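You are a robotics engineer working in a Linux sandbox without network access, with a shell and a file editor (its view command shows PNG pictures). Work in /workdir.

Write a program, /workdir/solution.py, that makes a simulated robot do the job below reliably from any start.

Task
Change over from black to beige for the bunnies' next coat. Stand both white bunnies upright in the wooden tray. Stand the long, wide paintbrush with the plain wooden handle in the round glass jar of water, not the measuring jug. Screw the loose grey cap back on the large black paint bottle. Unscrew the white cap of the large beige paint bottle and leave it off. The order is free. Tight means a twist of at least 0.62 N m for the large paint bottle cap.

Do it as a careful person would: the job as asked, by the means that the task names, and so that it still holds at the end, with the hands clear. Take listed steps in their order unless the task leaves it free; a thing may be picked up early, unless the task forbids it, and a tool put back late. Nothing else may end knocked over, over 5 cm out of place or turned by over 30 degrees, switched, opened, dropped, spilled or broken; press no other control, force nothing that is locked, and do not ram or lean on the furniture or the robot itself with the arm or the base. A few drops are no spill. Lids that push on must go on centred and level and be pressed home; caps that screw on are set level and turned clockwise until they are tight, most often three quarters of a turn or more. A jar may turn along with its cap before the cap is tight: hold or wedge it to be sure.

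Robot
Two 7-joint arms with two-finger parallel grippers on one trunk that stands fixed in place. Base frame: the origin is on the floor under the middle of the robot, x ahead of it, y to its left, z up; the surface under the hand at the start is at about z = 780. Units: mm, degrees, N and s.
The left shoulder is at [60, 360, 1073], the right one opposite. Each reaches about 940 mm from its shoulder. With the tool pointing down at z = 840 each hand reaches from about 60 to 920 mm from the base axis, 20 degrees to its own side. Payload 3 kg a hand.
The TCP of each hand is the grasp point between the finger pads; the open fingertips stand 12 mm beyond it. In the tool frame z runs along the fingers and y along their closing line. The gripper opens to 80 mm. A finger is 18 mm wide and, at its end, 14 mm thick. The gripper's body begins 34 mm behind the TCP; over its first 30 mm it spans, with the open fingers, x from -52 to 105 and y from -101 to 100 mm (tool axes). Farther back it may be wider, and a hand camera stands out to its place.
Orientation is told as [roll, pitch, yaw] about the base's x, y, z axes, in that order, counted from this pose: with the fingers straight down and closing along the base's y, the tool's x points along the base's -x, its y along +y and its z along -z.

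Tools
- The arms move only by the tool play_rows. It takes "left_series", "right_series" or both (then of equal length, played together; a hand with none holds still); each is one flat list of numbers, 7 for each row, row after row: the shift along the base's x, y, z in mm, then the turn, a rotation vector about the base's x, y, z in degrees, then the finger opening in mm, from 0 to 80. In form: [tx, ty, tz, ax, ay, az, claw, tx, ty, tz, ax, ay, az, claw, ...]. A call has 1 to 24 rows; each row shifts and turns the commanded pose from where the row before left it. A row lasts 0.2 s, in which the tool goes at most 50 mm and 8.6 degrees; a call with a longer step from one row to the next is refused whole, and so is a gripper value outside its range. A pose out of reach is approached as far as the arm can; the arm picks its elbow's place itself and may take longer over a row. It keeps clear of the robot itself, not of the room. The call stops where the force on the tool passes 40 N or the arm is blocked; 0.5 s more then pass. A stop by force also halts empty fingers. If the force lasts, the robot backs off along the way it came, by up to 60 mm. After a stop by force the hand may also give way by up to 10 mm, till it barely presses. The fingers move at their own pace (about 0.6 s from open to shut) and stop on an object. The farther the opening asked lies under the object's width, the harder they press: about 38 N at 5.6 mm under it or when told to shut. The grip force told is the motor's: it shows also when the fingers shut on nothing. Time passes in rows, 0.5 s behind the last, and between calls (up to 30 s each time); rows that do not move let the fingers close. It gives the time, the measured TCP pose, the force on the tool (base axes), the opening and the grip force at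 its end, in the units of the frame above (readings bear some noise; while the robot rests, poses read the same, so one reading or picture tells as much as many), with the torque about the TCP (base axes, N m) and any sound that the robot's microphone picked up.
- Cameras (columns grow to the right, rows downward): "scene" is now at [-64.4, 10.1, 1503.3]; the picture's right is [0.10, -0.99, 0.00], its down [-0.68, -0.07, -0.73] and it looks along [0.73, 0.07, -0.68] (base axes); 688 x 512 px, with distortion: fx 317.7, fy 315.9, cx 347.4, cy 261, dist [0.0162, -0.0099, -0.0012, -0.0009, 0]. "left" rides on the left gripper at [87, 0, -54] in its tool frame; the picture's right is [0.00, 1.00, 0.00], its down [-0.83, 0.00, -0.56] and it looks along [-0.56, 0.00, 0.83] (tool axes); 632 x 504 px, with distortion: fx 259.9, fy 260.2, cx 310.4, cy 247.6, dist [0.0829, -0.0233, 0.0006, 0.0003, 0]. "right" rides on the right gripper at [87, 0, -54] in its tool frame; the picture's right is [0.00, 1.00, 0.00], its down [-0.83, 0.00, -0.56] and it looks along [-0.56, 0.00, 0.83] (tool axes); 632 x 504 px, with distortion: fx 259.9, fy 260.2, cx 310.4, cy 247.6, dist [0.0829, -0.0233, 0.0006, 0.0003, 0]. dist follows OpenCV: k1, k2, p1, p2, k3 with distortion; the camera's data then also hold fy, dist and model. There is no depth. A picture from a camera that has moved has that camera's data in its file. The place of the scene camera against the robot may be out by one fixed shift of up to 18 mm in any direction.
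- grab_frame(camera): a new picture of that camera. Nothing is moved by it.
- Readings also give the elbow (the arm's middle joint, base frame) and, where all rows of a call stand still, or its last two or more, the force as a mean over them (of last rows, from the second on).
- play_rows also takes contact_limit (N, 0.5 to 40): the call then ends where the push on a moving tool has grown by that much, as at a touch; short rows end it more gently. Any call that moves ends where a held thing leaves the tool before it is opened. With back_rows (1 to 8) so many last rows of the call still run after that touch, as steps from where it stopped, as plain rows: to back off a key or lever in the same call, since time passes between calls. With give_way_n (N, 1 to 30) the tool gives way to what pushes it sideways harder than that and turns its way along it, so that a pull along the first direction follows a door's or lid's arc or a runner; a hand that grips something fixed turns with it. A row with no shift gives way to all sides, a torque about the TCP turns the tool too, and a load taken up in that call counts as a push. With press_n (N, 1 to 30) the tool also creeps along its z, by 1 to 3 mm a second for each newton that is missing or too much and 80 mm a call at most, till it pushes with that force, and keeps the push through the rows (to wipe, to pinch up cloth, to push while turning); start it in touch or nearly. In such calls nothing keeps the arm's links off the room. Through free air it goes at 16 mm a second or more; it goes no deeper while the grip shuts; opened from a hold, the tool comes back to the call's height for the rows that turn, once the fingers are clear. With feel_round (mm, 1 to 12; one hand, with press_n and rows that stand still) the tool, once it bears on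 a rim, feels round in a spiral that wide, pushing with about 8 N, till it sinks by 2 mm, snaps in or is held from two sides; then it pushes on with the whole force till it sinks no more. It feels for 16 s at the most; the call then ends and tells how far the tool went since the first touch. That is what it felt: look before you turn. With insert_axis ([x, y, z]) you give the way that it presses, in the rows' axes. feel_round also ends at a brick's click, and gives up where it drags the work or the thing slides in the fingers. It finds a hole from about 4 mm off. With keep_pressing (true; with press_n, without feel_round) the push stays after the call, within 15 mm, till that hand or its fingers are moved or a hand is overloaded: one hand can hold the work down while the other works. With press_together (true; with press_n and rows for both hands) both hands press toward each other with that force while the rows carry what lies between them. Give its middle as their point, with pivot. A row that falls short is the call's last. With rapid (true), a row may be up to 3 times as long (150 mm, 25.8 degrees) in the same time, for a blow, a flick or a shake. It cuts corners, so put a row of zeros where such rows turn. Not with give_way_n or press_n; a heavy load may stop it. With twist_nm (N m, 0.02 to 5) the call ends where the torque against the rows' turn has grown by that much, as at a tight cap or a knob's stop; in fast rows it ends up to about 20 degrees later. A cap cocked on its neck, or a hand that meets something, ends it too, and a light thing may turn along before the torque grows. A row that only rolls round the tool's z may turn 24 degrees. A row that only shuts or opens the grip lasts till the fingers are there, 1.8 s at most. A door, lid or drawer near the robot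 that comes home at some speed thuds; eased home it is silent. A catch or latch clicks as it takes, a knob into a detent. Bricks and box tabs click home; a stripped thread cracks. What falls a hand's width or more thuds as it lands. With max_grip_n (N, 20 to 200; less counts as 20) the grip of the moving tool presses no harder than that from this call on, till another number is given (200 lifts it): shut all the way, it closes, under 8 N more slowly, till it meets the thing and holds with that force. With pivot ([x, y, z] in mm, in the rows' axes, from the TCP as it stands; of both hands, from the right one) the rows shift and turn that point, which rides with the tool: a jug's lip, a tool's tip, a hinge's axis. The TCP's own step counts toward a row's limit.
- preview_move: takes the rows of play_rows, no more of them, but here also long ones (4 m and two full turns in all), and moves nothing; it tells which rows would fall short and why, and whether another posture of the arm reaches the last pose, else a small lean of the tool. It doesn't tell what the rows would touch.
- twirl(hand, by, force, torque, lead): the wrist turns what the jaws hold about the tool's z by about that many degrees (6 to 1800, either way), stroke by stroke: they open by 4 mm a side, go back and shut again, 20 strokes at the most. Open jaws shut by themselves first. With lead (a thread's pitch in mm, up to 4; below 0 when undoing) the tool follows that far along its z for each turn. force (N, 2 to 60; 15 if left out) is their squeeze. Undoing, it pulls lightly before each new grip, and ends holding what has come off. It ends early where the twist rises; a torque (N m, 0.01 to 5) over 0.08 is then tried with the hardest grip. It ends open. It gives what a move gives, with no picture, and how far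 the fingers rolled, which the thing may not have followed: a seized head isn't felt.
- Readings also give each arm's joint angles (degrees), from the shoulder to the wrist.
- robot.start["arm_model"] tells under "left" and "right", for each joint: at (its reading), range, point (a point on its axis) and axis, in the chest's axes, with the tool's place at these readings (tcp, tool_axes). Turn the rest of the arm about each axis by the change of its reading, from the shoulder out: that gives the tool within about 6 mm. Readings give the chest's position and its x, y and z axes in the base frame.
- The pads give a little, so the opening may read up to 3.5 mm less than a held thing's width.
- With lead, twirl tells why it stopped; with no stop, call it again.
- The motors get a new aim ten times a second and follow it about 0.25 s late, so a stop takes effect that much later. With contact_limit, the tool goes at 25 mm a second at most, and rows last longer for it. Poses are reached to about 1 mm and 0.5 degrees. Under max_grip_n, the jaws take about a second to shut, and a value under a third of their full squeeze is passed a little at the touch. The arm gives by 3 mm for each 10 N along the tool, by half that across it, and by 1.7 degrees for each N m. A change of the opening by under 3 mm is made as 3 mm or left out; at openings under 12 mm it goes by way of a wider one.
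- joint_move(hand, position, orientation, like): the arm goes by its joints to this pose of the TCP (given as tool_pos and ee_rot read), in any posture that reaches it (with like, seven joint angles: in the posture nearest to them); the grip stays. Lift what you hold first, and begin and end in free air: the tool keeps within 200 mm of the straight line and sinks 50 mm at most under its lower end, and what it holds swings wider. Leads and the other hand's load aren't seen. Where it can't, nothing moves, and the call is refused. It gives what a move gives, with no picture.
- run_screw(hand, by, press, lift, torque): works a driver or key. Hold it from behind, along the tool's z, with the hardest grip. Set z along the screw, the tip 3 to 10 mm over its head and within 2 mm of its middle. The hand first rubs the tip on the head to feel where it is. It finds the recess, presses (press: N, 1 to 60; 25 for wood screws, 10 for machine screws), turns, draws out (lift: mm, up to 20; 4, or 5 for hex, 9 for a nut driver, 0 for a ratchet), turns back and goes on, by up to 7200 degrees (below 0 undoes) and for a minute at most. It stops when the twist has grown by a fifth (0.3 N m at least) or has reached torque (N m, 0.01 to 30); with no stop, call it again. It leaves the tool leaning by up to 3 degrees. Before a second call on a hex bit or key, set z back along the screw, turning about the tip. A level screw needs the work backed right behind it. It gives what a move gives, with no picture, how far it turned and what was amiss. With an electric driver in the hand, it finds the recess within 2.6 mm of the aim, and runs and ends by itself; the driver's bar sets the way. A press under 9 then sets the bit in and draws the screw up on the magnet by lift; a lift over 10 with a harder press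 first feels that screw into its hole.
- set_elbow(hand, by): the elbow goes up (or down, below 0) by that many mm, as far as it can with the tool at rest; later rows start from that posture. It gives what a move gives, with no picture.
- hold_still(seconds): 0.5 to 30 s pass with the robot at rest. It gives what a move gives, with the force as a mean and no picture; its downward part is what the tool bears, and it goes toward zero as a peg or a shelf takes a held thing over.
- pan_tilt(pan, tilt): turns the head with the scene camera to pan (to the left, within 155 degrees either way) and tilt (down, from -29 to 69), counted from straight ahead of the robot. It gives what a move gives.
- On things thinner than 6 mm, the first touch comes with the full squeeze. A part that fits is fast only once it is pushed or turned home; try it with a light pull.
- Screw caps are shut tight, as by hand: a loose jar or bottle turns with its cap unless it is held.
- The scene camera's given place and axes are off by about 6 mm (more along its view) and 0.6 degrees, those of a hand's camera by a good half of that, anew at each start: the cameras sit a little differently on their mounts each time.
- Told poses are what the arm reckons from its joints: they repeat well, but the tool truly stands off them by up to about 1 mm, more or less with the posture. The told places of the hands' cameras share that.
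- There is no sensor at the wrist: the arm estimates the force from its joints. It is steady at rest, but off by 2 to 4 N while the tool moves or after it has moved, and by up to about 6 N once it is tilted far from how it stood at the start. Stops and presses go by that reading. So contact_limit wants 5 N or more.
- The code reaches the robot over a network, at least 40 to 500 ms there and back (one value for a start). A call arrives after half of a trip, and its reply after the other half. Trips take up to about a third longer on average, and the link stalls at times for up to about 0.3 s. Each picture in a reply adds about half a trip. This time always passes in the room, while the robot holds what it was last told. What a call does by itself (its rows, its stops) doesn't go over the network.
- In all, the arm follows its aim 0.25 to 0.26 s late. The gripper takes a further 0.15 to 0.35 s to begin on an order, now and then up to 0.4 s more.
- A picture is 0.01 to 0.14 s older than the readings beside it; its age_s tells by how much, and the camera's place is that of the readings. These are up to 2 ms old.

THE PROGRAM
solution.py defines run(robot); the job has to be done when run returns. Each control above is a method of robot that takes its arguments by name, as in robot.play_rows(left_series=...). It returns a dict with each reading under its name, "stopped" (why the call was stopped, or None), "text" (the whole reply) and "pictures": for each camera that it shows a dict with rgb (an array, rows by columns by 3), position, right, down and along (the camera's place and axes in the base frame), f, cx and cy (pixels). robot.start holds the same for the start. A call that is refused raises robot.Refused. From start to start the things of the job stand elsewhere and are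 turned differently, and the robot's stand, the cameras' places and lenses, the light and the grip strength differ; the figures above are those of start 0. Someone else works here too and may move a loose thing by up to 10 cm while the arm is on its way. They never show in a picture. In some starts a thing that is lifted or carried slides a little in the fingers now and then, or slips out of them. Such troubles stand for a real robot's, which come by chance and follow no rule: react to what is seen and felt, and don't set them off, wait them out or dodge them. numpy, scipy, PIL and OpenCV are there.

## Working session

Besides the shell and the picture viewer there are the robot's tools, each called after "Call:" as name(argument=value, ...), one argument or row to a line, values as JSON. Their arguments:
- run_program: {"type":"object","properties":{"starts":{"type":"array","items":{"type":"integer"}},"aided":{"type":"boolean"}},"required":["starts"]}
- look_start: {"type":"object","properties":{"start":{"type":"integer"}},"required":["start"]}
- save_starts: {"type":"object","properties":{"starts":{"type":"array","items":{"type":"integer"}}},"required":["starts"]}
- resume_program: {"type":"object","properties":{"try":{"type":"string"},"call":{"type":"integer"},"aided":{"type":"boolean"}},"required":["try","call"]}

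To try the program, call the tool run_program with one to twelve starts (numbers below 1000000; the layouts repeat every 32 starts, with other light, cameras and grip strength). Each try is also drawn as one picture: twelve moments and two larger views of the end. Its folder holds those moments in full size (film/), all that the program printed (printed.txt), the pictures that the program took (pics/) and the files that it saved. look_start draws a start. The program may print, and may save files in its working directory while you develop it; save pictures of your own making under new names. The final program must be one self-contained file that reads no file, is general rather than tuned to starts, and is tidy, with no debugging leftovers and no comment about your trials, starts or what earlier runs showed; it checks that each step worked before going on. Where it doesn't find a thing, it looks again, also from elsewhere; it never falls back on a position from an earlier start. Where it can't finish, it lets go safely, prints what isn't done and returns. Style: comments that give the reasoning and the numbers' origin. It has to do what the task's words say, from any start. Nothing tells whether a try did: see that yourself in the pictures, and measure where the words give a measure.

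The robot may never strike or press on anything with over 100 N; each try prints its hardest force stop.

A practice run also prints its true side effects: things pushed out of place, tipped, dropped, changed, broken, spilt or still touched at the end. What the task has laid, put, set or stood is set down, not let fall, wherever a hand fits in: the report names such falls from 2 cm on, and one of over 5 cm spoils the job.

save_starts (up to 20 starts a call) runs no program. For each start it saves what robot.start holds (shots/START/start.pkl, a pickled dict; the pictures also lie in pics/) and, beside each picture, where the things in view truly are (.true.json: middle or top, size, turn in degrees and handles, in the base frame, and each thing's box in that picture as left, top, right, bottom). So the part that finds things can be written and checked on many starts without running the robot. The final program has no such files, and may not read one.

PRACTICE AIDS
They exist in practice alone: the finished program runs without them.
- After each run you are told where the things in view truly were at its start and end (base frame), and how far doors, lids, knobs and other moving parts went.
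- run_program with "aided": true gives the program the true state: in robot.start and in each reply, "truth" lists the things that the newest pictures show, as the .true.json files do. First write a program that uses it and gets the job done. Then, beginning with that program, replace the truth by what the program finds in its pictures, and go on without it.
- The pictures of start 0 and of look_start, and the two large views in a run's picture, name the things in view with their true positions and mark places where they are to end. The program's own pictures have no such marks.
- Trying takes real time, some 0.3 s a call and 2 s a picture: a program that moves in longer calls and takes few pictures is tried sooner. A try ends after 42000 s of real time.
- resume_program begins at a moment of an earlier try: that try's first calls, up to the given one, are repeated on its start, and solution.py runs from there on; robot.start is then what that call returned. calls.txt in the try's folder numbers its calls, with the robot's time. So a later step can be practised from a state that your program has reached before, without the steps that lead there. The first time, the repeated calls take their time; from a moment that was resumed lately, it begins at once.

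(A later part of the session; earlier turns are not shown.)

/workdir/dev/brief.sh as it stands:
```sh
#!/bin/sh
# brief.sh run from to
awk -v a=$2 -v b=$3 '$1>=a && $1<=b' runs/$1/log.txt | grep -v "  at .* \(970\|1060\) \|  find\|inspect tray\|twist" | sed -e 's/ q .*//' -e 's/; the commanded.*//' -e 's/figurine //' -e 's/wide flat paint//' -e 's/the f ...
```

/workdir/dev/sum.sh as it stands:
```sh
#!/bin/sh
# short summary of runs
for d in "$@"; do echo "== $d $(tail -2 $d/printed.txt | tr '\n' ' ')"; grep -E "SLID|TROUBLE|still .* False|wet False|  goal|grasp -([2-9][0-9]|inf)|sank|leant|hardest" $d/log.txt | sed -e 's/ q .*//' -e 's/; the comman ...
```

Call:
run_program(
  starts=[301,305,306,309,310,311,312,313,314,315],
  aided=true,
)

```text
start 301: the program ran to its end; ended at 1037 s after 397 calls; force stops 0; side effects: none; picture: runs/043_start301/film.png
truly, at the start (base frame, mm): bunny figurine middle [701.0, 229.0, 810.0], turned 145.0 degrees; wooden tray top [383.0, 430.0, 785.0], turned -104.0 degrees; bunny figurine middle [599.0, 133.0, 810.0], turned -153.0 degrees; wide flat paintbrush middle [585.0, -256.0, 785.0], turned 82.0 degrees; rinse jar middle [351.0, -361.0, 828.0], turned 75.0 degrees; large paint bottle middle [627.0, -48.0, 851.0], turned -112.0 degrees; large paint bottle middle [516.0, 126.0, 851.0], turned 108.0 degrees; large paint bottle cap middle [516.0, 126.0, 919.0], turned 108.0 degrees; paint cup middle [675.0, -270.0, 798.0], turned -90.0 degrees; lower palette sheet middle [677.0, 140.0, 780.0], its own corners [[555.0, 276.0, 783.0], [568.0, 11.0, 781.0], [792.0, 9.0, 780.0], [785.0, 290.0, 786.0]], 100% lying open; small paint bottle cap middle [860.0, -315.0, 865.0], turned -76.0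 degrees; upper palette sheet middle [681.0, 133.0, 781.0], its own corners [[554.0, 270.0, 783.0], [585.0, -13.0, 787.0], [799.0, -4.0, 785.0], [784.0, 288.0, 787.0]], 100% lying open; paint cup middle [695.0, -195.0, 798.0], turned -90.0 degrees; small paint bottle cap middle [868.0, -383.0, 865.0], turned -91.0 degrees; banding wheel plate middle [650.0, 495.0, 820.0], turned to 0.0 degrees (shut 0.0, open 360.0); fine paintbrush middle [803.0, -529.0, 862.0], turned 153.0 degrees
truly, at the end (base frame, mm): bunny figurine middle [398.0, 488.0, 815.0], turned 175.0 degrees; wooden tray top [383.0, 430.0, 785.0], turned -104.0 degrees; bunny figurine middle [369.0, 371.0, 815.0], turned -154.0 degrees; wide flat paintbrush middle [313.0, -360.0, 892.0], turned 0.0 degrees; rinse jar middle [351.0, -361.0, 828.0], turned 75.0 degrees; large paint bottle middle [627.0, -48.0, 851.0], turned -114.0 degrees; large paint bottle middle [516.0, 126.0, 851.0], turned 108.0 degrees; wooden tray middle [383.0, 430.0, 791.0], turned -104.0 degrees; banding wheel plate middle [650.0, 495.0, 820.0], turned to 0.0 degrees (shut 0.0, open 360.0); banding wheel middle [650.0, 495.0, 797.0], turned -90.0 degrees; cleaning rag middle [633.0, -587.0, 781.0], its own corners [[541.0, -508.0, 781.0], [553.0, -675.0, 781.0], [720.0, -664.0, 783.0], [708.0, -497.0, 781.0]], 100% lying open; craft dryer middle [680.0, 694.0, 809.0], turned -135.0 degrees; fine paintbrush middle [803.0, -529.0, 862.0], turned 153.0 degrees; paint cup middle [675.0, -270.0, 798.0], turned -90.0 degrees
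truly, parts that move: banding wheel plate turns from 0 (shut) to 360 (open) degrees: 0 at the start, 0 to 0 on the way, 0 at the end; craft dryer switch slides from 0 (shut) to 12 (open) mm: 0 at the start, 0 to 0 on the way, 0 at the end
While standing the bunnies in the tray: the load slid half out of the left hand.
All done.
time 1037 cpu 418 pictures 81

start 305: the program ran to its end; ended at 855 s after 361 calls; force stops 0; side effects: none; picture: runs/043_start305/film.png
truly, at the start (base frame, mm): bunny figurine middle [774.0, -61.0, 810.0], turned -53.0 degrees; wooden tray top [436.0, 149.0, 785.0], turned 124.0 degrees; bunny figurine middle [715.0, 65.0, 810.0], turned 25.0 degrees; wide flat paintbrush middle [635.0, -356.0, 785.0], turned 82.0 degrees; rinse jar middle [394.0, -307.0, 828.0], turned 11.0 degrees; large paint bottle middle [677.0, -148.0, 851.0], turned -112.0 degrees; large paint bottle middle [490.0, -113.0, 851.0], turned -176.0 degrees; large paint bottle cap middle [490.0, -113.0, 919.0], turned -177.0 degrees; lower palette sheet middle [727.0, 40.0, 780.0], its own corners [[605.0, 176.0, 783.0], [618.0, -89.0, 781.0], [842.0, -91.0, 780.0], [835.0, 190.0, 786.0]], 100% lying open; upper palette sheet middle [731.0, 33.0, 781.0], its own corners [[604.0, 170.0, 783.0], [635.0, -113.0, 787.0], [849.0, -104.0, 786.0], [834.0, 188.0, 787.0]], 100% lying open; large paint bottle cap middle [520.0, -250.0, 792.0], turned -90.0 degrees; banding wheel plate middle [700.0, 395.0, 820.0], turned to 0.0 degrees (shut 0.0, open 360.0)
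truly, at the end (base frame, mm): bunny figurine middle [398.0, 205.0, 815.0], turned 160.0 degrees; wooden tray top [436.0, 149.0, 785.0], turned 124.0 degrees; bunny figurine middle [471.0, 100.0, 815.0], turned 24.0 degrees; wide flat paintbrush middle [356.0, -307.0, 892.0], turned 1.0 degrees; rinse jar middle [394.0, -307.0, 828.0], turned 11.0 degrees; large paint bottle middle [677.0, -147.0, 851.0], turned -114.0 degrees; large paint bottle middle [490.0, -113.0, 851.0], turned -176.0 degrees; large paint bottle cap middle [525.0, 275.0, 792.0], turned -153.0 degrees; banding wheel plate middle [700.0, 395.0, 820.0], turned to 0.0 degrees (shut 0.0, open 360.0); banding wheel middle [700.0, 395.0, 797.0], turned -90.0 degrees; craft dryer middle [730.0, 594.0, 809.0], turned -135.0 degrees; paint cup middle [725.0, -370.0, 798.0], turned -90.0 degrees; cleaning rag middle [683.0, -687.0, 781.0], its own corners [[591.0, -608.0, 781.0], [603.0, -775.0, 781.0], [770.0, -764.0, 783.0], [758.0, -597.0, 781.0]], 100% lying open; wooden tray middle [436.0, 149.0, 791.0], turned 124.0 degrees
truly, parts that move: banding wheel plate turns from 0 (shut) to 360 (open) degrees: 0 at the start, 0 to 0 on the way, 0 at the end; craft dryer switch slides from 0 (shut) to 12 (open) mm: 0 at the start, 0 to 0 on the way, 0 at the end
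All done.
time 855 cpu 63 pictures 72

start 306: the program ran to its end; ended at 1502 s after 499 calls; force stops 0; side effects: none; picture: runs/043_start306/film.png
truly, at the start (base frame, mm): bunny figurine middle [630.0, 7.0, 810.0], turned 134.0 degrees; wooden tray top [351.0, 337.0, 785.0], turned -13.0 degrees; bunny figurine middle [693.0, 149.0, 810.0], turned 1.0 degrees; wide flat paintbrush middle [535.0, -356.0, 785.0], turned 82.0 degrees; rinse jar middle [331.0, -589.0, 828.0], turned -90.0 degrees; large paint bottle middle [577.0, -148.0, 851.0], turned -112.0 degrees; large paint bottle middle [335.0, 11.0, 851.0], turned -142.0 degrees; paint cup middle [625.0, -370.0, 798.0], turned -90.0 degrees; large paint bottle cap middle [420.0, -250.0, 792.0], turned -90.0 degrees; paint cup middle [645.0, -295.0, 798.0], turned -90.0 degrees; large paint bottle cap middle [335.0, 11.0, 919.0], turned -142.0 degrees; paint cup middle [663.0, -218.0, 798.0], turned -90.0 degrees; small paint bottle cap middle [810.0, -415.0, 865.0], turned -76.0 degrees; lower palette sheet middle [627.0, 40.0, 780.0], its own corners [[505.0, 176.0, 783.0], [518.0, -89.0, 781.0], [742.0, -91.0, 780.0], [735.0, 190.0, 786.0]], 100% lying open; upper palette sheet middle [631.0, 33.0, 781.0], its own corners [[504.0, 170.0, 783.0], [535.0, -113.0, 786.0], [749.0, -104.0, 785.0], [734.0, 188.0, 786.0]], 100% lying open; wooden stir stick middle [725.0, -450.0, 781.0], turned -86.0 degrees
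truly, at the end (base frame, mm): bunny figurine middle [295.0, 349.0, 815.0], turned 42.0 degrees; wooden tray top [351.0, 337.0, 785.0], turned -13.0 degrees; bunny figurine middle [406.0, 325.0, 815.0], turned -127.0 degrees; wide flat paintbrush middle [293.0, -587.0, 892.0], turned -1.0 degrees; rinse jar middle [331.0, -589.0, 828.0], turned -90.0 degrees; large paint bottle middle [579.0, -148.0, 851.0], turned -112.0 degrees; large paint bottle middle [336.0, 11.0, 851.0], turned -142.0 degrees; wooden tray middle [351.0, 337.0, 791.0], turned -13.0 degrees; banding wheel plate middle [600.0, 395.0, 820.0], turned to 0.0 degrees (shut 0.0, open 360.0); banding wheel middle [600.0, 395.0, 797.0], turned -90.0 degrees; craft dryer middle [630.0, 594.0, 809.0], turned -135.0 degrees; paint cup middle [625.0, -370.0, 798.0], turned -90.0 degrees; craft dryer switch middle [670.0, 611.0, 829.0], slid to 0.0 (shut 0.0, open 12.0); cleaning rag middle [583.0, -687.0, 781.0], its own corners [[491.0, -608.0, 781.0], [503.0, -775.0, 781.0], [670.0, -764.0, 783.0], [658.0, -597.0, 781.0]], 100% lying open; fine paintbrush middle [753.0, -629.0, 862.0], turned 153.0 degrees; paint cup middle [645.0, -295.0, 798.0], turned -90.0 degrees
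truly, parts that move: banding wheel plate turns from 0 (shut) to 360 (open) degrees: 0 at the start, 0 to 0 on the way, 0 at the end; craft dryer switch slides from 0 (shut) to 12 (open) mm: 0 at the start, 0 to 0 on the way, 0 at the end; glue gun trigger turns from 0 (shut) to 22 (open) degrees: -0 at the start, -0 to -0 on the way, -0 at the end; glue gun switch slides from 0 (shut) to 10 (open) mm: 0 at the start, 0 to 0 on the way, 0 at the end
While standing the bunnies in the tray: the load slid half out of the left hand.
While standing the bunnies in the tray: the right hand did not get to its goal: it fell short.
All done.
time 1502 cpu 541 pictures 100

start 309: the program ran to its end; ended at 1038 s after 414 calls; force stops 0; side effects: none; picture: runs/043_start309/film.png
truly, at the start (base frame, mm): bunny figurine middle [567.0, 294.0, 810.0], turned -177.0 degrees; wooden tray top [434.0, 291.0, 785.0], turned -90.0 degrees; bunny figurine middle [675.0, 100.0, 810.0], turned -29.0 degrees; wide flat paintbrush middle [585.0, -206.0, 785.0], turned 82.0 degrees; rinse jar middle [416.0, -464.0, 828.0], turned 106.0 degrees; large paint bottle middle [627.0, 2.0, 851.0], turned -113.0 degrees; large paint bottle middle [515.0, 26.0, 851.0], turned 63.0 degrees; large paint bottle cap middle [515.0, 26.0, 919.0], turned 63.0 degrees; large paint bottle cap middle [470.0, -100.0, 792.0], turned -90.0 degrees; paint cup middle [675.0, -220.0, 798.0], turned -90.0 degrees; paint cup middle [695.0, -145.0, 798.0], turned -90.0 degrees; wooden tray middle [434.0, 291.0, 791.0], turned -90.0 degrees; lower palette sheet middle [677.0, 190.0, 780.0], its own corners [[555.0, 326.0, 781.0], [568.0, 61.0, 781.0], [792.0, 59.0, 780.0], [785.0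, 339.0, 786.0]], 100% lying open; upper palette sheet middle [681.0, 183.0, 781.0], its own corners [[554.0, 319.0, 781.0], [586.0, 36.0, 787.0], [799.0, 46.0, 785.0], [783.0, 338.0, 787.0]], 100% lying open; paint cup middle [713.0, -68.0, 798.0], turned -90.0 degrees; small paint bottle cap middle [860.0, -265.0, 865.0], turned -76.0 degrees
truly, at the end (base frame, mm): bunny figurine middle [435.0, 232.0, 815.0], turned 172.0 degrees; wooden tray top [434.0, 291.0, 785.0], turned -90.0 degrees; bunny figurine middle [428.0, 352.0, 815.0], turned -142.0 degrees; wide flat paintbrush middle [377.0, -466.0, 892.0], turned 0.0 degrees; rinse jar middle [416.0, -464.0, 828.0], turned 106.0 degrees; large paint bottle middle [628.0, 3.0, 851.0], turned -114.0 degrees; large paint bottle middle [517.0, 27.0, 851.0], turned 67.0 degrees; wooden tray middle [434.0, 291.0, 791.0], turned -90.0 degrees; banding wheel plate middle [650.0, 545.0, 820.0], turned to 0.0 degrees (shut 0.0, open 360.0); cleaning rag middle [633.0, -537.0, 781.0], its own corners [[541.0, -458.0, 781.0], [553.0, -625.0, 781.0], [720.0, -614.0, 783.0], [708.0, -448.0, 781.0]], 100% lying open; banding wheel middle [650.0, 545.0, 797.0], turned -90.0 degrees; fine paintbrush middle [803.0, -479.0, 862.0], turned 153.0 degrees
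truly, parts that move: banding wheel plate turns from 0 (shut) to 360 (open) degrees: 0 at the start, 0 to 0 on the way, 0 at the end
While standing the bunnies in the tray: the load did not touch down where it should.
All done.
time 1038 cpu 406 pictures 82

start 310: the program ran to its end; ended at 820 s after 352 calls; force stops 0; side effects: none; picture: runs/043_start310/film.png
truly, at the start (base frame, mm): bunny figurine middle [691.0, 277.0, 810.0], turned 90.0 degrees; wooden tray top [460.0, 450.0, 785.0], turned -90.0 degrees; bunny figurine middle [750.0, 218.0, 810.0], turned 91.0 degrees; wide flat paintbrush middle [635.0, -156.0, 785.0], turned 82.0 degrees; rinse jar middle [500.0, -210.0, 828.0], turned -90.0 degrees; large paint bottle middle [677.0, 52.0, 851.0], turned -113.0 degrees; large paint bottle middle [480.0, 140.0, 851.0], turned -90.0 degrees; large paint bottle cap middle [480.0, 140.0, 919.0], turned -90.0 degrees; large paint bottle cap middle [520.0, -50.0, 792.0], turned -90.0 degrees; paint cup middle [725.0, -170.0, 798.0], turned -90.0 degrees; paint cup middle [745.0, -95.0, 798.0], turned -90.0 degrees; paint cup middle [763.0, -18.0, 798.0], turned -90.0 degrees; wooden tray middle [460.0, 450.0, 791.0], turned -90.0 degrees; lower palette sheet middle [727.0, 240.0, 780.0], its own corners [[605.0, 376.0, 783.0], [618.0, 111.0, 781.0], [842.0, 109.0, 780.0], [835.0, 389.0, 786.0]], 100% lying open; upper palette sheet middle [731.0, 233.0, 781.0], its own corners [[604.0, 370.0, 783.0], [635.0, 86.0, 786.0], [849.0, 96.0, 785.0], [834.0, 388.0, 787.0]], 100% lying open
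truly, at the end (base frame, mm): bunny figurine middle [460.0, 509.0, 815.0], turned 174.0 degrees; wooden tray top [460.0, 450.0, 785.0], turned -90.0 degrees; bunny figurine middle [460.0, 389.0, 815.0], turned 143.0 degrees; wide flat paintbrush middle [462.0, -209.0, 892.0], turned -1.0 degrees; rinse jar middle [500.0, -210.0, 828.0], turned -90.0 degrees; large paint bottle middle [677.0, 52.0, 851.0], turned -113.0 degrees; large paint bottle middle [479.0, 142.0, 851.0], turned -82.0 degrees; wooden tray middle [460.0, 450.0, 791.0], turned -90.0 degrees; banding wheel plate middle [700.0, 595.0, 820.0], turned to 0.0 degrees (shut 0.0, open 360.0); cleaning rag middle [683.0, -487.0, 781.0], its own corners [[591.0, -408.0, 781.0], [603.0, -575.0, 781.0], [770.0, -564.0, 783.0], [758.0, -398.0, 781.0]], 100% lying open; large paint bottle cap middle [526.0, 226.0, 792.0], turned -5.0 degrees; banding wheel middle [700.0, 595.0, 797.0], turned -90.0 degrees
truly, parts that move: banding wheel plate turns from 0 (shut) to 360 (open) degrees: 0 at the start, 0 to 0 on the way, 0 at the end; top drawer unit drawer slides from 0 (shut) to 415 (open) mm: 0 at the start, 0 to 0 on the way, 0 at the end
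All done.
time 820 cpu 61 pictures 66

start 311: the program ran to its end; ended at 784 s after 346 calls; force stops 0; side effects: none; picture: runs/043_start311/film.png
truly, at the start (base frame, mm): bunny figurine middle [510.0, 167.0, 810.0], turned 47.0 degrees; wooden tray top [369.0, 371.0, 785.0], turned -172.0 degrees; bunny figurine middle [623.0, 82.0, 810.0], turned 108.0 degrees; wide flat paintbrush middle [535.0, -306.0, 785.0], turned 82.0 degrees; rinse jar middle [345.0, -420.0, 828.0], turned 143.0 degrees; large paint bottle middle [577.0, -98.0, 851.0], turned -113.0 degrees; large paint bottle middle [376.0, -72.0, 851.0], turned -49.0 degrees; large paint bottle cap middle [376.0, -72.0, 919.0], turned -49.0 degrees; lower palette sheet middle [627.0, 90.0, 780.0], its own corners [[505.0, 226.0, 783.0], [518.0, -39.0, 781.0], [742.0, -41.0, 780.0], [735.0, 239.0, 786.0]], 100% lying open; upper palette sheet middle [631.0, 83.0, 781.0], its own corners [[505.0, 220.0, 782.0], [535.0, -63.0, 787.0], [749.0, -55.0, 785.0], [734.0, 237.0, 787.0]], 100% lying open; banding wheel plate middle [600.0, 445.0, 820.0], turned to 0.0 degrees (shut 0.0, open 360.0); large paint bottle cap middle [420.0, -200.0, 792.0], turned -90.0 degrees; banding wheel middle [600.0, 445.0, 797.0], turned -90.0 degrees; paint cup middle [625.0, -320.0, 798.0], turned -90.0 degrees; paint cup middle [645.0, -245.0, 798.0], turned -90.0 degrees; round wooden base middle [835.0, 355.0, 786.0], turned -90.0 degrees
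truly, at the end (base frame, mm): bunny figurine middle [428.0, 381.0, 815.0], turned -126.0 degrees; wooden tray top [369.0, 371.0, 785.0], turned -172.0 degrees; bunny figurine middle [311.0, 362.0, 815.0], turned 173.0 degrees; wide flat paintbrush middle [307.0, -419.0, 892.0], turned -1.0 degrees; rinse jar middle [345.0, -420.0, 828.0], turned 143.0 degrees; large paint bottle middle [577.0, -98.0, 851.0], turned -113.0 degrees; large paint bottle middle [375.0, -73.0, 851.0], turned -46.0 degrees; wooden tray middle [369.0, 371.0, 791.0], turned -172.0 degrees; banding wheel plate middle [600.0, 445.0, 820.0], turned to 0.0 degrees (shut 0.0, open 360.0); banding wheel middle [600.0, 445.0, 797.0], turned -90.0 degrees; large paint bottle cap middle [401.0, -274.0, 792.0], turned -114.0 degrees; cleaning rag middle [583.0, -637.0, 781.0], its own corners [[491.0, -558.0, 781.0], [503.0, -725.0, 781.0], [670.0, -714.0, 783.0], [658.0, -548.0, 781.0]], 100% lying open; craft dryer middle [630.0, 644.0, 809.0], turned -135.0 degrees; craft dryer switch middle [671.0, 661.0, 829.0], slid to 0.0 (shut 0.0, open 12.0); paint cup middle [625.0, -320.0, 798.0], turned -90.0 degrees; fine paintbrush middle [753.0, -579.0, 862.0], turned 153.0 degrees
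truly, parts that move: banding wheel plate turns from 0 (shut) to 360 (open) degrees: 0 at the start, 0 to 0 on the way, 0 at the end; craft dryer switch slides from 0 (shut) to 12 (open) mm: 0 at the start, 0 to 0 on the way, 0 at the end
All done.
time 784 cpu 68 pictures 63

start 312: the program ran to its end; ended at 1247 s after 472 calls; force stops 0; side effects: none; picture: runs/043_start312/film.png
truly, at the start (base frame, mm): bunny figurine middle [700.0, 174.0, 810.0], turned 16.0 degrees; wooden tray top [476.0, 263.0, 785.0], turned -76.0 degrees; bunny figurine middle [818.0, 202.0, 810.0], turned -38.0 degrees; wide flat paintbrush middle [685.0, -306.0, 785.0], turned 82.0 degrees; rinse jar middle [413.0, -314.0, 828.0], turned -158.0 degrees; large paint bottle middle [727.0, -98.0, 851.0], turned -113.0 degrees; large paint bottle middle [455.0, -87.0, 851.0], turned -6.0 degrees; large paint bottle cap middle [455.0, -87.0, 919.0], turned -6.0 degrees; large paint bottle cap middle [570.0, -200.0, 792.0], turned -90.0 degrees; lower palette sheet middle [777.0, 90.0, 780.0], its own corners [[655.0, 226.0, 783.0], [668.0, -39.0, 781.0], [892.0, -41.0, 780.0], [885.0, 240.0, 786.0]], 100% lying open; upper palette sheet middle [781.0, 84.0, 781.0], its own corners [[655.0, 221.0, 783.0], [686.0, -62.0, 787.0], [899.0, -53.0, 785.0], [884.0, 239.0, 786.0]], 100% lying open; wooden tray middle [476.0, 263.0, 791.0], turned -76.0 degrees
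truly, at the end (base frame, mm): bunny figurine middle [492.0, 205.0, 815.0], turned -7.0 degrees; wooden tray top [476.0, 263.0, 785.0], turned -76.0 degrees; bunny figurine middle [462.0, 323.0, 815.0], turned 145.0 degrees; wide flat paintbrush middle [375.0, -309.0, 892.0], turned -7.0 degrees; rinse jar middle [413.0, -314.0, 828.0], turned -158.0 degrees; large paint bottle middle [727.0, -98.0, 851.0], turned -113.0 degrees; large paint bottle middle [454.0, -87.0, 851.0], turned -6.0 degrees; wooden tray middle [476.0, 263.0, 791.0], turned -76.0 degrees; banding wheel plate middle [750.0, 445.0, 820.0], turned to 0.0 degrees (shut 0.0, open 360.0); banding wheel middle [750.0, 445.0, 797.0], turned -90.0 degrees
truly, parts that move: banding wheel plate turns from 0 (shut) to 360 (open) degrees: 0 at the start, 0 to 0 on the way, 0 at the end; glue gun trigger turns from 0 (shut) to 22 (open) degrees: -0 at the start, -0 to -0 on the way, -0 at the end
While standing the bunnies in the tray: the load slipped out of the left hand.
All done.
time 1247 cpu 608 pictures 99

start 313: the program ran to its end; ended at 958 s after 388 calls; force stops 0; side effects: none; picture: runs/043_start313/film.png
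truly, at the start (base frame, mm): bunny figurine middle [691.0, 77.0, 810.0], turned 90.0 degrees; wooden tray top [460.0, 250.0, 785.0], turned -90.0 degrees; bunny figurine middle [750.0, 18.0, 810.0], turned 91.0 degrees; wide flat paintbrush middle [635.0, -356.0, 785.0], turned 82.0 degrees; rinse jar middle [500.0, -410.0, 828.0], turned -90.0 degrees; large paint bottle middle [677.0, -148.0, 851.0], turned -112.0 degrees; large paint bottle middle [480.0, -60.0, 851.0], turned -90.0 degrees; large paint bottle cap middle [480.0, -60.0, 919.0], turned -90.0 degrees; large paint bottle cap middle [520.0, -250.0, 792.0], turned -90.0 degrees; lower palette sheet middle [727.0, 40.0, 780.0], its own corners [[605.0, 176.0, 783.0], [618.0, -89.0, 781.0], [842.0, -91.0, 780.0], [835.0, 190.0, 786.0]], 100% lying open; wooden tray middle [460.0, 250.0, 791.0], turned -90.0 degrees; upper palette sheet middle [731.0, 33.0, 781.0], its own corners [[604.0, 170.0, 783.0], [635.0, -113.0, 786.0], [849.0, -104.0, 785.0], [834.0, 188.0, 787.0]], 100% lying open; paint cup middle [725.0, -370.0, 798.0], turned -90.0 degrees
truly, at the end (base frame, mm): bunny figurine middle [459.0, 191.0, 815.0], turned 142.0 degrees; wooden tray top [460.0, 250.0, 785.0], turned -90.0 degrees; bunny figurine middle [460.0, 309.0, 815.0], turned -157.0 degrees; wide flat paintbrush middle [462.0, -413.0, 892.0], turned 4.0 degrees; rinse jar middle [500.0, -410.0, 828.0], turned -90.0 degrees; large paint bottle middle [678.0, -148.0, 851.0], turned -113.0 degrees; large paint bottle middle [480.0, -57.0, 851.0], turned -83.0 degrees; wooden tray middle [460.0, 250.0, 791.0], turned -90.0 degrees; banding wheel plate middle [700.0, 395.0, 820.0], turned to 0.0 degrees (shut 0.0, open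 360.0); banding wheel middle [700.0, 395.0, 797.0], turned -90.0 degrees; craft dryer middle [730.0, 594.0, 809.0], turned -135.0 degrees; paint cup middle [725.0, -370.0, 798.0], turned -90.0 degrees; cleaning rag middle [683.0, -687.0, 781.0], its own corners [[591.0, -608.0, 781.0], [603.0, -775.0, 781.0], [770.0, -764.0, 783.0], [758.0, -597.0, 781.0]], 100% lying open
truly, parts that move: banding wheel plate turns from 0 (shut) to 360 (open) degrees: 0 at the start, 0 to 0 on the way, 0 at the end; craft dryer switch slides from 0 (shut) to 12 (open) mm: 0 at the start, 0 to 0 on the way, 0 at the end
While standing the brush in the jar: the load slipped out of the right hand.
All done.
time 958 cpu 273 pictures 81

start 314: the program ran to its end; ended at 1342 s after 512 calls; force stops 0; side effects: none; picture: runs/043_start314/film.png
truly, at the start (base frame, mm): bunny figurine middle [707.0, 236.0, 810.0], turned 48.0 degrees; wooden tray top [345.0, 307.0, 785.0], turned 75.0 degrees; bunny figurine middle [644.0, 95.0, 810.0], turned 99.0 degrees; wide flat paintbrush middle [535.0, -206.0, 785.0], turned 82.0 degrees; rinse jar middle [369.0, -355.0, 828.0], turned -34.0 degrees; large paint bottle middle [577.0, 2.0, 851.0], turned -112.0 degrees; large paint bottle middle [258.0, -121.0, 851.0], turned -123.0 degrees; fine paintbrush middle [753.0, -479.0, 862.0], turned 153.0 degrees; paint cup middle [625.0, -220.0, 798.0], turned -90.0 degrees; medium flat paintbrush middle [789.0, -466.0, 875.0], turned 23.0 degrees; upper palette sheet middle [631.0, 183.0, 781.0], its own corners [[504.0, 320.0, 783.0], [535.0, 37.0, 787.0], [749.0, 46.0, 785.0], [734.0, 338.0, 787.0]], 100% lying open; small paint bottle cap middle [810.0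, -265.0, 865.0], turned -76.0 degrees; lower palette sheet middle [627.0, 190.0, 780.0], its own corners [[505.0, 326.0, 783.0], [518.0, 61.0, 781.0], [742.0, 59.0, 780.0], [735.0, 340.0, 786.0]], 100% lying open; small paint bottle cap middle [818.0, -333.0, 865.0], turned -91.0 degrees; small paint bottle cap middle [810.0, -401.0, 865.0], turned -106.0 degrees; small flat paintbrush middle [772.0, -499.0, 866.0], turned -98.0 degrees
truly, at the end (base frame, mm): bunny figurine middle [333.0, 247.0, 815.0], turned -59.0 degrees; wooden tray top [345.0, 307.0, 785.0], turned 75.0 degrees; bunny figurine middle [362.0, 363.0, 815.0], turned -8.0 degrees; wide flat paintbrush middle [331.0, -356.0, 892.0], turned 0.0 degrees; rinse jar middle [369.0, -355.0, 828.0], turned -34.0 degrees; large paint bottle middle [578.0, 2.0, 851.0], turned -114.0 degrees; large paint bottle middle [259.0, -121.0, 851.0], turned -123.0 degrees; banding wheel plate middle [600.0, 545.0, 820.0], turned to 0.0 degrees (shut 0.0, open 360.0); cleaning rag middle [583.0, -537.0, 781.0], its own corners [[491.0, -458.0, 781.0], [503.0, -625.0, 781.0], [670.0, -614.0, 783.0], [658.0, -447.0, 781.0]], 100% lying open; wooden tray middle [345.0, 307.0, 791.0], turned 75.0 degrees; banding wheel middle [600.0, 545.0, 797.0], turned -90.0 degrees; fine paintbrush middle [753.0, -479.0, 862.0], turned 153.0 degrees; small flat paintbrush middle [772.0, -499.0, 866.0], turned -98.0 degrees; medium flat paintbrush middle [789.0, -466.0, 875.0], turned 23.0 degrees; craft dryer middle [630.0, 744.0, 809.0], turned -135.0 degrees; sponge middle [740.0, -585.0, 796.0]
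truly, parts that move: banding wheel plate turns from 0 (shut) to 360 (open) degrees: 0 at the start, 0 to 0 on the way, 0 at the end; glue gun trigger turns from 0 (shut) to 22 (open) degrees: -0 at the start, -0 to -0 on the way, -0 at the end; craft dryer switch slides from 0 (shut) to 12 (open) mm: 0 at the start, 0 to 0 on the way, 0 at the end
While standing the bunnies in the tray: the load slipped out of the left hand.
While standing the bunnies in the tray: the load slipped out of the left hand.
All done.
time 1342 cpu 634 pictures 103

start 315: the program ran to its end; ended at 733 s after 335 calls; force stops 0; side effects: none; picture: runs/043_start315/film.png
truly, at the start (base frame, mm): bunny figurine middle [690.0, 220.0, 810.0], turned -49.0 degrees; wooden tray top [474.0, 298.0, 785.0], turned 83.0 degrees; bunny figurine middle [771.0, 207.0, 810.0], turned -79.0 degrees; wide flat paintbrush middle [685.0, -306.0, 785.0], turned 82.0 degrees; rinse jar middle [570.0, -530.0, 828.0], turned -117.0 degrees; large paint bottle middle [727.0, -98.0, 851.0], turned -112.0 degrees; large paint bottle middle [539.0, -38.0, 851.0], turned -98.0 degrees; wooden tray middle [474.0, 298.0, 791.0], turned 83.0 degrees; large paint bottle cap middle [539.0, -38.0, 919.0], turned -98.0 degrees; banding wheel plate middle [750.0, 445.0, 820.0], turned to 0.0 degrees (shut 0.0, open 360.0); large paint bottle cap middle [570.0, -200.0, 792.0], turned -90.0 degrees; banding wheel middle [750.0, 445.0, 797.0], turned -90.0 degrees; lower palette sheet middle [778.0, 91.0, 780.0], its own corners [[657.0, 227.0, 781.0], [669.0, -38.0, 781.0], [893.0, -40.0, 780.0], [887.0, 240.0, 787.0]], 100% lying open; upper palette sheet middle [782.0, 85.0, 781.0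], its own corners [[653.0, 219.0, 782.0], [689.0, -64.0, 786.0], [902.0, -51.0, 786.0], [881.0, 241.0, 788.0]], 100% lying open; paint cup middle [775.0, -320.0, 798.0], turned -90.0 degrees
truly, at the end (base frame, mm): bunny figurine middle [467.0, 238.0, 815.0], turned 172.0 degrees; wooden tray top [474.0, 298.0, 785.0], turned 83.0 degrees; bunny figurine middle [484.0, 356.0, 815.0], turned -156.0 degrees; wide flat paintbrush middle [532.0, -529.0, 892.0], turned -2.0 degrees; rinse jar middle [570.0, -530.0, 828.0], turned -117.0 degrees; large paint bottle middle [727.0, -97.0, 851.0], turned -113.0 degrees; large paint bottle middle [539.0, -38.0, 851.0], turned -98.0 degrees; wooden tray middle [474.0, 298.0, 791.0], turned 83.0 degrees; banding wheel plate middle [750.0, 445.0, 820.0], turned to 0.0 degrees (shut 0.0, open 360.0); banding wheel middle [750.0, 445.0, 797.0], turned -90.0 degrees
truly, parts that move: banding wheel plate turns from 0 (shut) to 360 (open) degrees: 0 at the start, 0 to 0 on the way, 0 at the end; glue gun switch slides from 0 (shut) to 10 (open) mm: 0 at the start, 0 to 0 on the way, 0 at the end; glue gun trigger turns from 0 (shut) to 22 (open) degrees: -0 at the start, -0 to -0 on the way, -0 at the end
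All done.
time 733 cpu 60 pictures 63
```

```bash
cd /workdir; sh dev/sum.sh runs/043* 2>&1 | cut -c1-170 | grep -v "sank and bears"
```

```text
== runs/043_start301 All done. time 1037 cpu 418 pictures 81 
 121.3 TROUBLE the load slid half out of the left hand
 123.4   SLID BUNNY -20 1 18 1 opening 16.6 of 16.6
 860.4   SLID BRUSH 1 -0 6 11 opening 7.9 of 7.9
 880.3   SLID BRUSH -0 -0 4 7 opening 7.9 of 7.9
0.56 0.78 0.85 0.98 1.0 
== runs/043_start305 All done. time 855 cpu 63 pictures 72 
 214.7   SLID BUNNY -5 -4 1 0 opening 25.9 of 25.9
 228.8 still tray False
0.3 0.7 0.95 
== runs/043_start306 All done. time 1502 cpu 541 pictures 100 
 201.3 grasp -22 ('left', '-12 0 29', 'cost 5')
 233.6 TROUBLE the load slid half out of the left hand
 236.0   SLID BUNNY 3 1 31 5 opening 17.4 of 17.4
 409.5 grasp -23 ('right', '-12 0 29', 'cost 0')
 480.4 still tray False
 486.3   goal 316 336 970 0 -0 0 14 is 307 336 949 0 0 -0 22 joints 56 43 20 75 -15 64 55
 486.3 TROUBLE the right hand did not get to its goal: it fell short
 662.7 grasp -26 ('right', '-12 0 29', 'cost 2')
0.19 0.5 0.5 0.6 0.69 0.7 
== runs/043_start309 All done. time 1038 cpu 406 pictures 82 
 179.1   SLID BUNNY 8 -3 12 0 opening 25.5 of 25.8
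 195.8 TROUBLE the load did not touch down where it should
 393.2   SLID BUNNY -5 -4 1 1 opening 25.8 of 25.8
 870.8   SLID BRUSH 6 -1 3 6 opening 8.1 of 8.1
0.3 0.57 0.71 0.75 0.76 0.78 0.9 1.02 
== runs/043_start310 All done. time 820 cpu 61 pictures 66 
 666.2 grasp -39 ('right', '-25 0 15', 'cost 7')
0.4 0.54 0.65 0.74 0.84 0.92 0.88 0.92 0.99 
== runs/043_start311 All done. time 784 cpu 68 pictures 63 
0.55 0.79 0.85 0.81 0.87 0.89 1.03 
== runs/043_start312 All done. time 1247 cpu 608 pictures 99 
 193.9 TROUBLE the load slipped out of the left hand
 325.2 grasp -inf None
 325.2 grasp -47 ('left', '2 1 15', 'cost 0')
 417.7 grasp -inf None
1005.8 still brush False
1079.0   SLID BRUSH 1 -0 -1 109 opening 7.4 of 7.4
1087.7   SLID BRUSH 1 -0 -0 33 opening 7.4 of 7.4
1099.4   SLID BRUSH 1 1 0 38 opening 7.0 of 7.4
0.46 0.66 0.65 0.68 0.81 0.99 
== runs/043_start313 All done. time 958 cpu 273 pictures 81 
 598.9 grasp -39 ('right', '-25 0 15', 'cost 7')
 617.4 TROUBLE the load slipped out of the right hand
 714.8 grasp -30 ('right', '-115 0 15', 'cost 18')
 743.0 still brush False
 755.9 grasp -30 ('right', '-115 0 15', 'cost 18')
 790.6   SLID BRUSH -2 1 1 36 opening 4.7 of 4.7
 795.7   SLID BRUSH 0 1 7 35 opening 4.7 of 4.7
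 799.0   SLID BRUSH 0 1 8 6 opening 4.7 of 4.7
0.35 0.63 0.65 0.76 0.79 0.85 0.92 
== runs/043_start314 All done. time 1342 cpu 634 pictures 103 
 133.5 TROUBLE the load slipped out of the left hand
 359.4 grasp -inf None
 359.4 grasp -23 ('left', '2 1 15', 'cost 0')
 395.9   SLID BUNNY 1 -1 -2 -4 opening 48.7 of 49.0
 477.7 TROUBLE the load slipped out of the left hand
0.46 0.66 0.78 0.79 0.75 0.85 0.96 
== runs/043_start315 All done. time 733 cpu 60 pictures 63 
0.37 0.71 0.74 0.79 0.82 0.9 0.92 
```

```bash
cd /workdir && sh dev/brief.sh 043_start309 100 330 | grep -v "TRUE paint" | head -50
```

```text
 114.5 at left 579 296 864 0 -0 0 -171
 114.5 still first bunny True
 120.6 grip left 25.5 F 45.2 T 0.09
 122.6 TRUE bunny 566 294 835 yaw -176.0 tilt 0
 124.7 TRUE bunny 567 295 835 yaw 154.0 tilt 0
 127.8 TRUE bunny 567 294 835 yaw -132.0 tilt 0
 129.4 TRUE bunny 567 294 879 yaw -131.0 tilt 0
 132.0 TRUE bunny 434 232 880 yaw 172.0 tilt 1
 133.5 TRUE bunny 434 232 865 yaw 172.0 tilt 1
 133.5 at left 447 231 864 -0 0 0 -180
 133.5 still tray True
 135.8 TRUE bunny 434 232 841 yaw 172.0 tilt 1
 140.3 TRUE bunny 435 232 815 yaw 172.0 tilt 1
 140.3 stop left 448.0 231.2 813.6 0.2 -0.1 0.0 -180.0 | stopped in row 19 (left hand): contact
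 140.3 lowered 0.8 0.2 -0.2
 158.4 grasp -13 ('left', '-12 0 29', 'cost 6')
 171.1 at left 654 116 862 -11 -10 0 -46
 171.1 still second bunny True
 177.2 TRUE bunny 675 95 810 yaw -43.0 tilt 2
 177.2 grip left 25.8 F 45.1 T 0.06
 179.1 TRUE bunny 669 102 821 yaw -39.0 tilt 0
 179.1 SLID BUNNY 8 -3 12 0 opening 25.5 of 25.8
 181.5 TRUE bunny 672 105 820 yaw -84.0 tilt 0
 183.0 TRUE bunny 673 106 865 yaw -84.0 tilt 0
 186.8 TRUE bunny 437 355 864 yaw -136.0 tilt 1
 190.9 TRUE bunny 437 356 850 yaw -136.0 tilt 1
 190.9 at left 440 361 864 -9 12 0 -144
 190.9 still tray True
 193.2 TRUE bunny 436 356 826 yaw -136.0 tilt 0
 195.8 TRUE bunny 437 356 815 yaw -136.0 tilt 0
 195.8 stop left 440.4 361.1 827.8 -9.2 12.2 0.0 -143.7 | stopped in row 10 (left hand): contact
 195.8 TROUBLE the load did not touch down where it should
 197.6 TRUE bunny 437 355 901 yaw -137.0 tilt 0
 201.6 TRUE bunny 669 102 901 yaw -39.0 tilt 0
 205.5 TRUE bunny 670 102 828 yaw -39.0 tilt 0
 205.5 at left 664 105 841 -11 -10 0 -46
 209.0 TRUE bunny 671 102 810 yaw -39.0 tilt 0
 209.0 stop left 664.9 105.2 823.1 -10.8 -10.5 0.0 -46.3 | stopped in row 15 (left hand): contact
 303.5 inspect first bunny BUNNY(434 231 785 y178 r0 c0.46 e0.95) err -0.5 -0.8
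```

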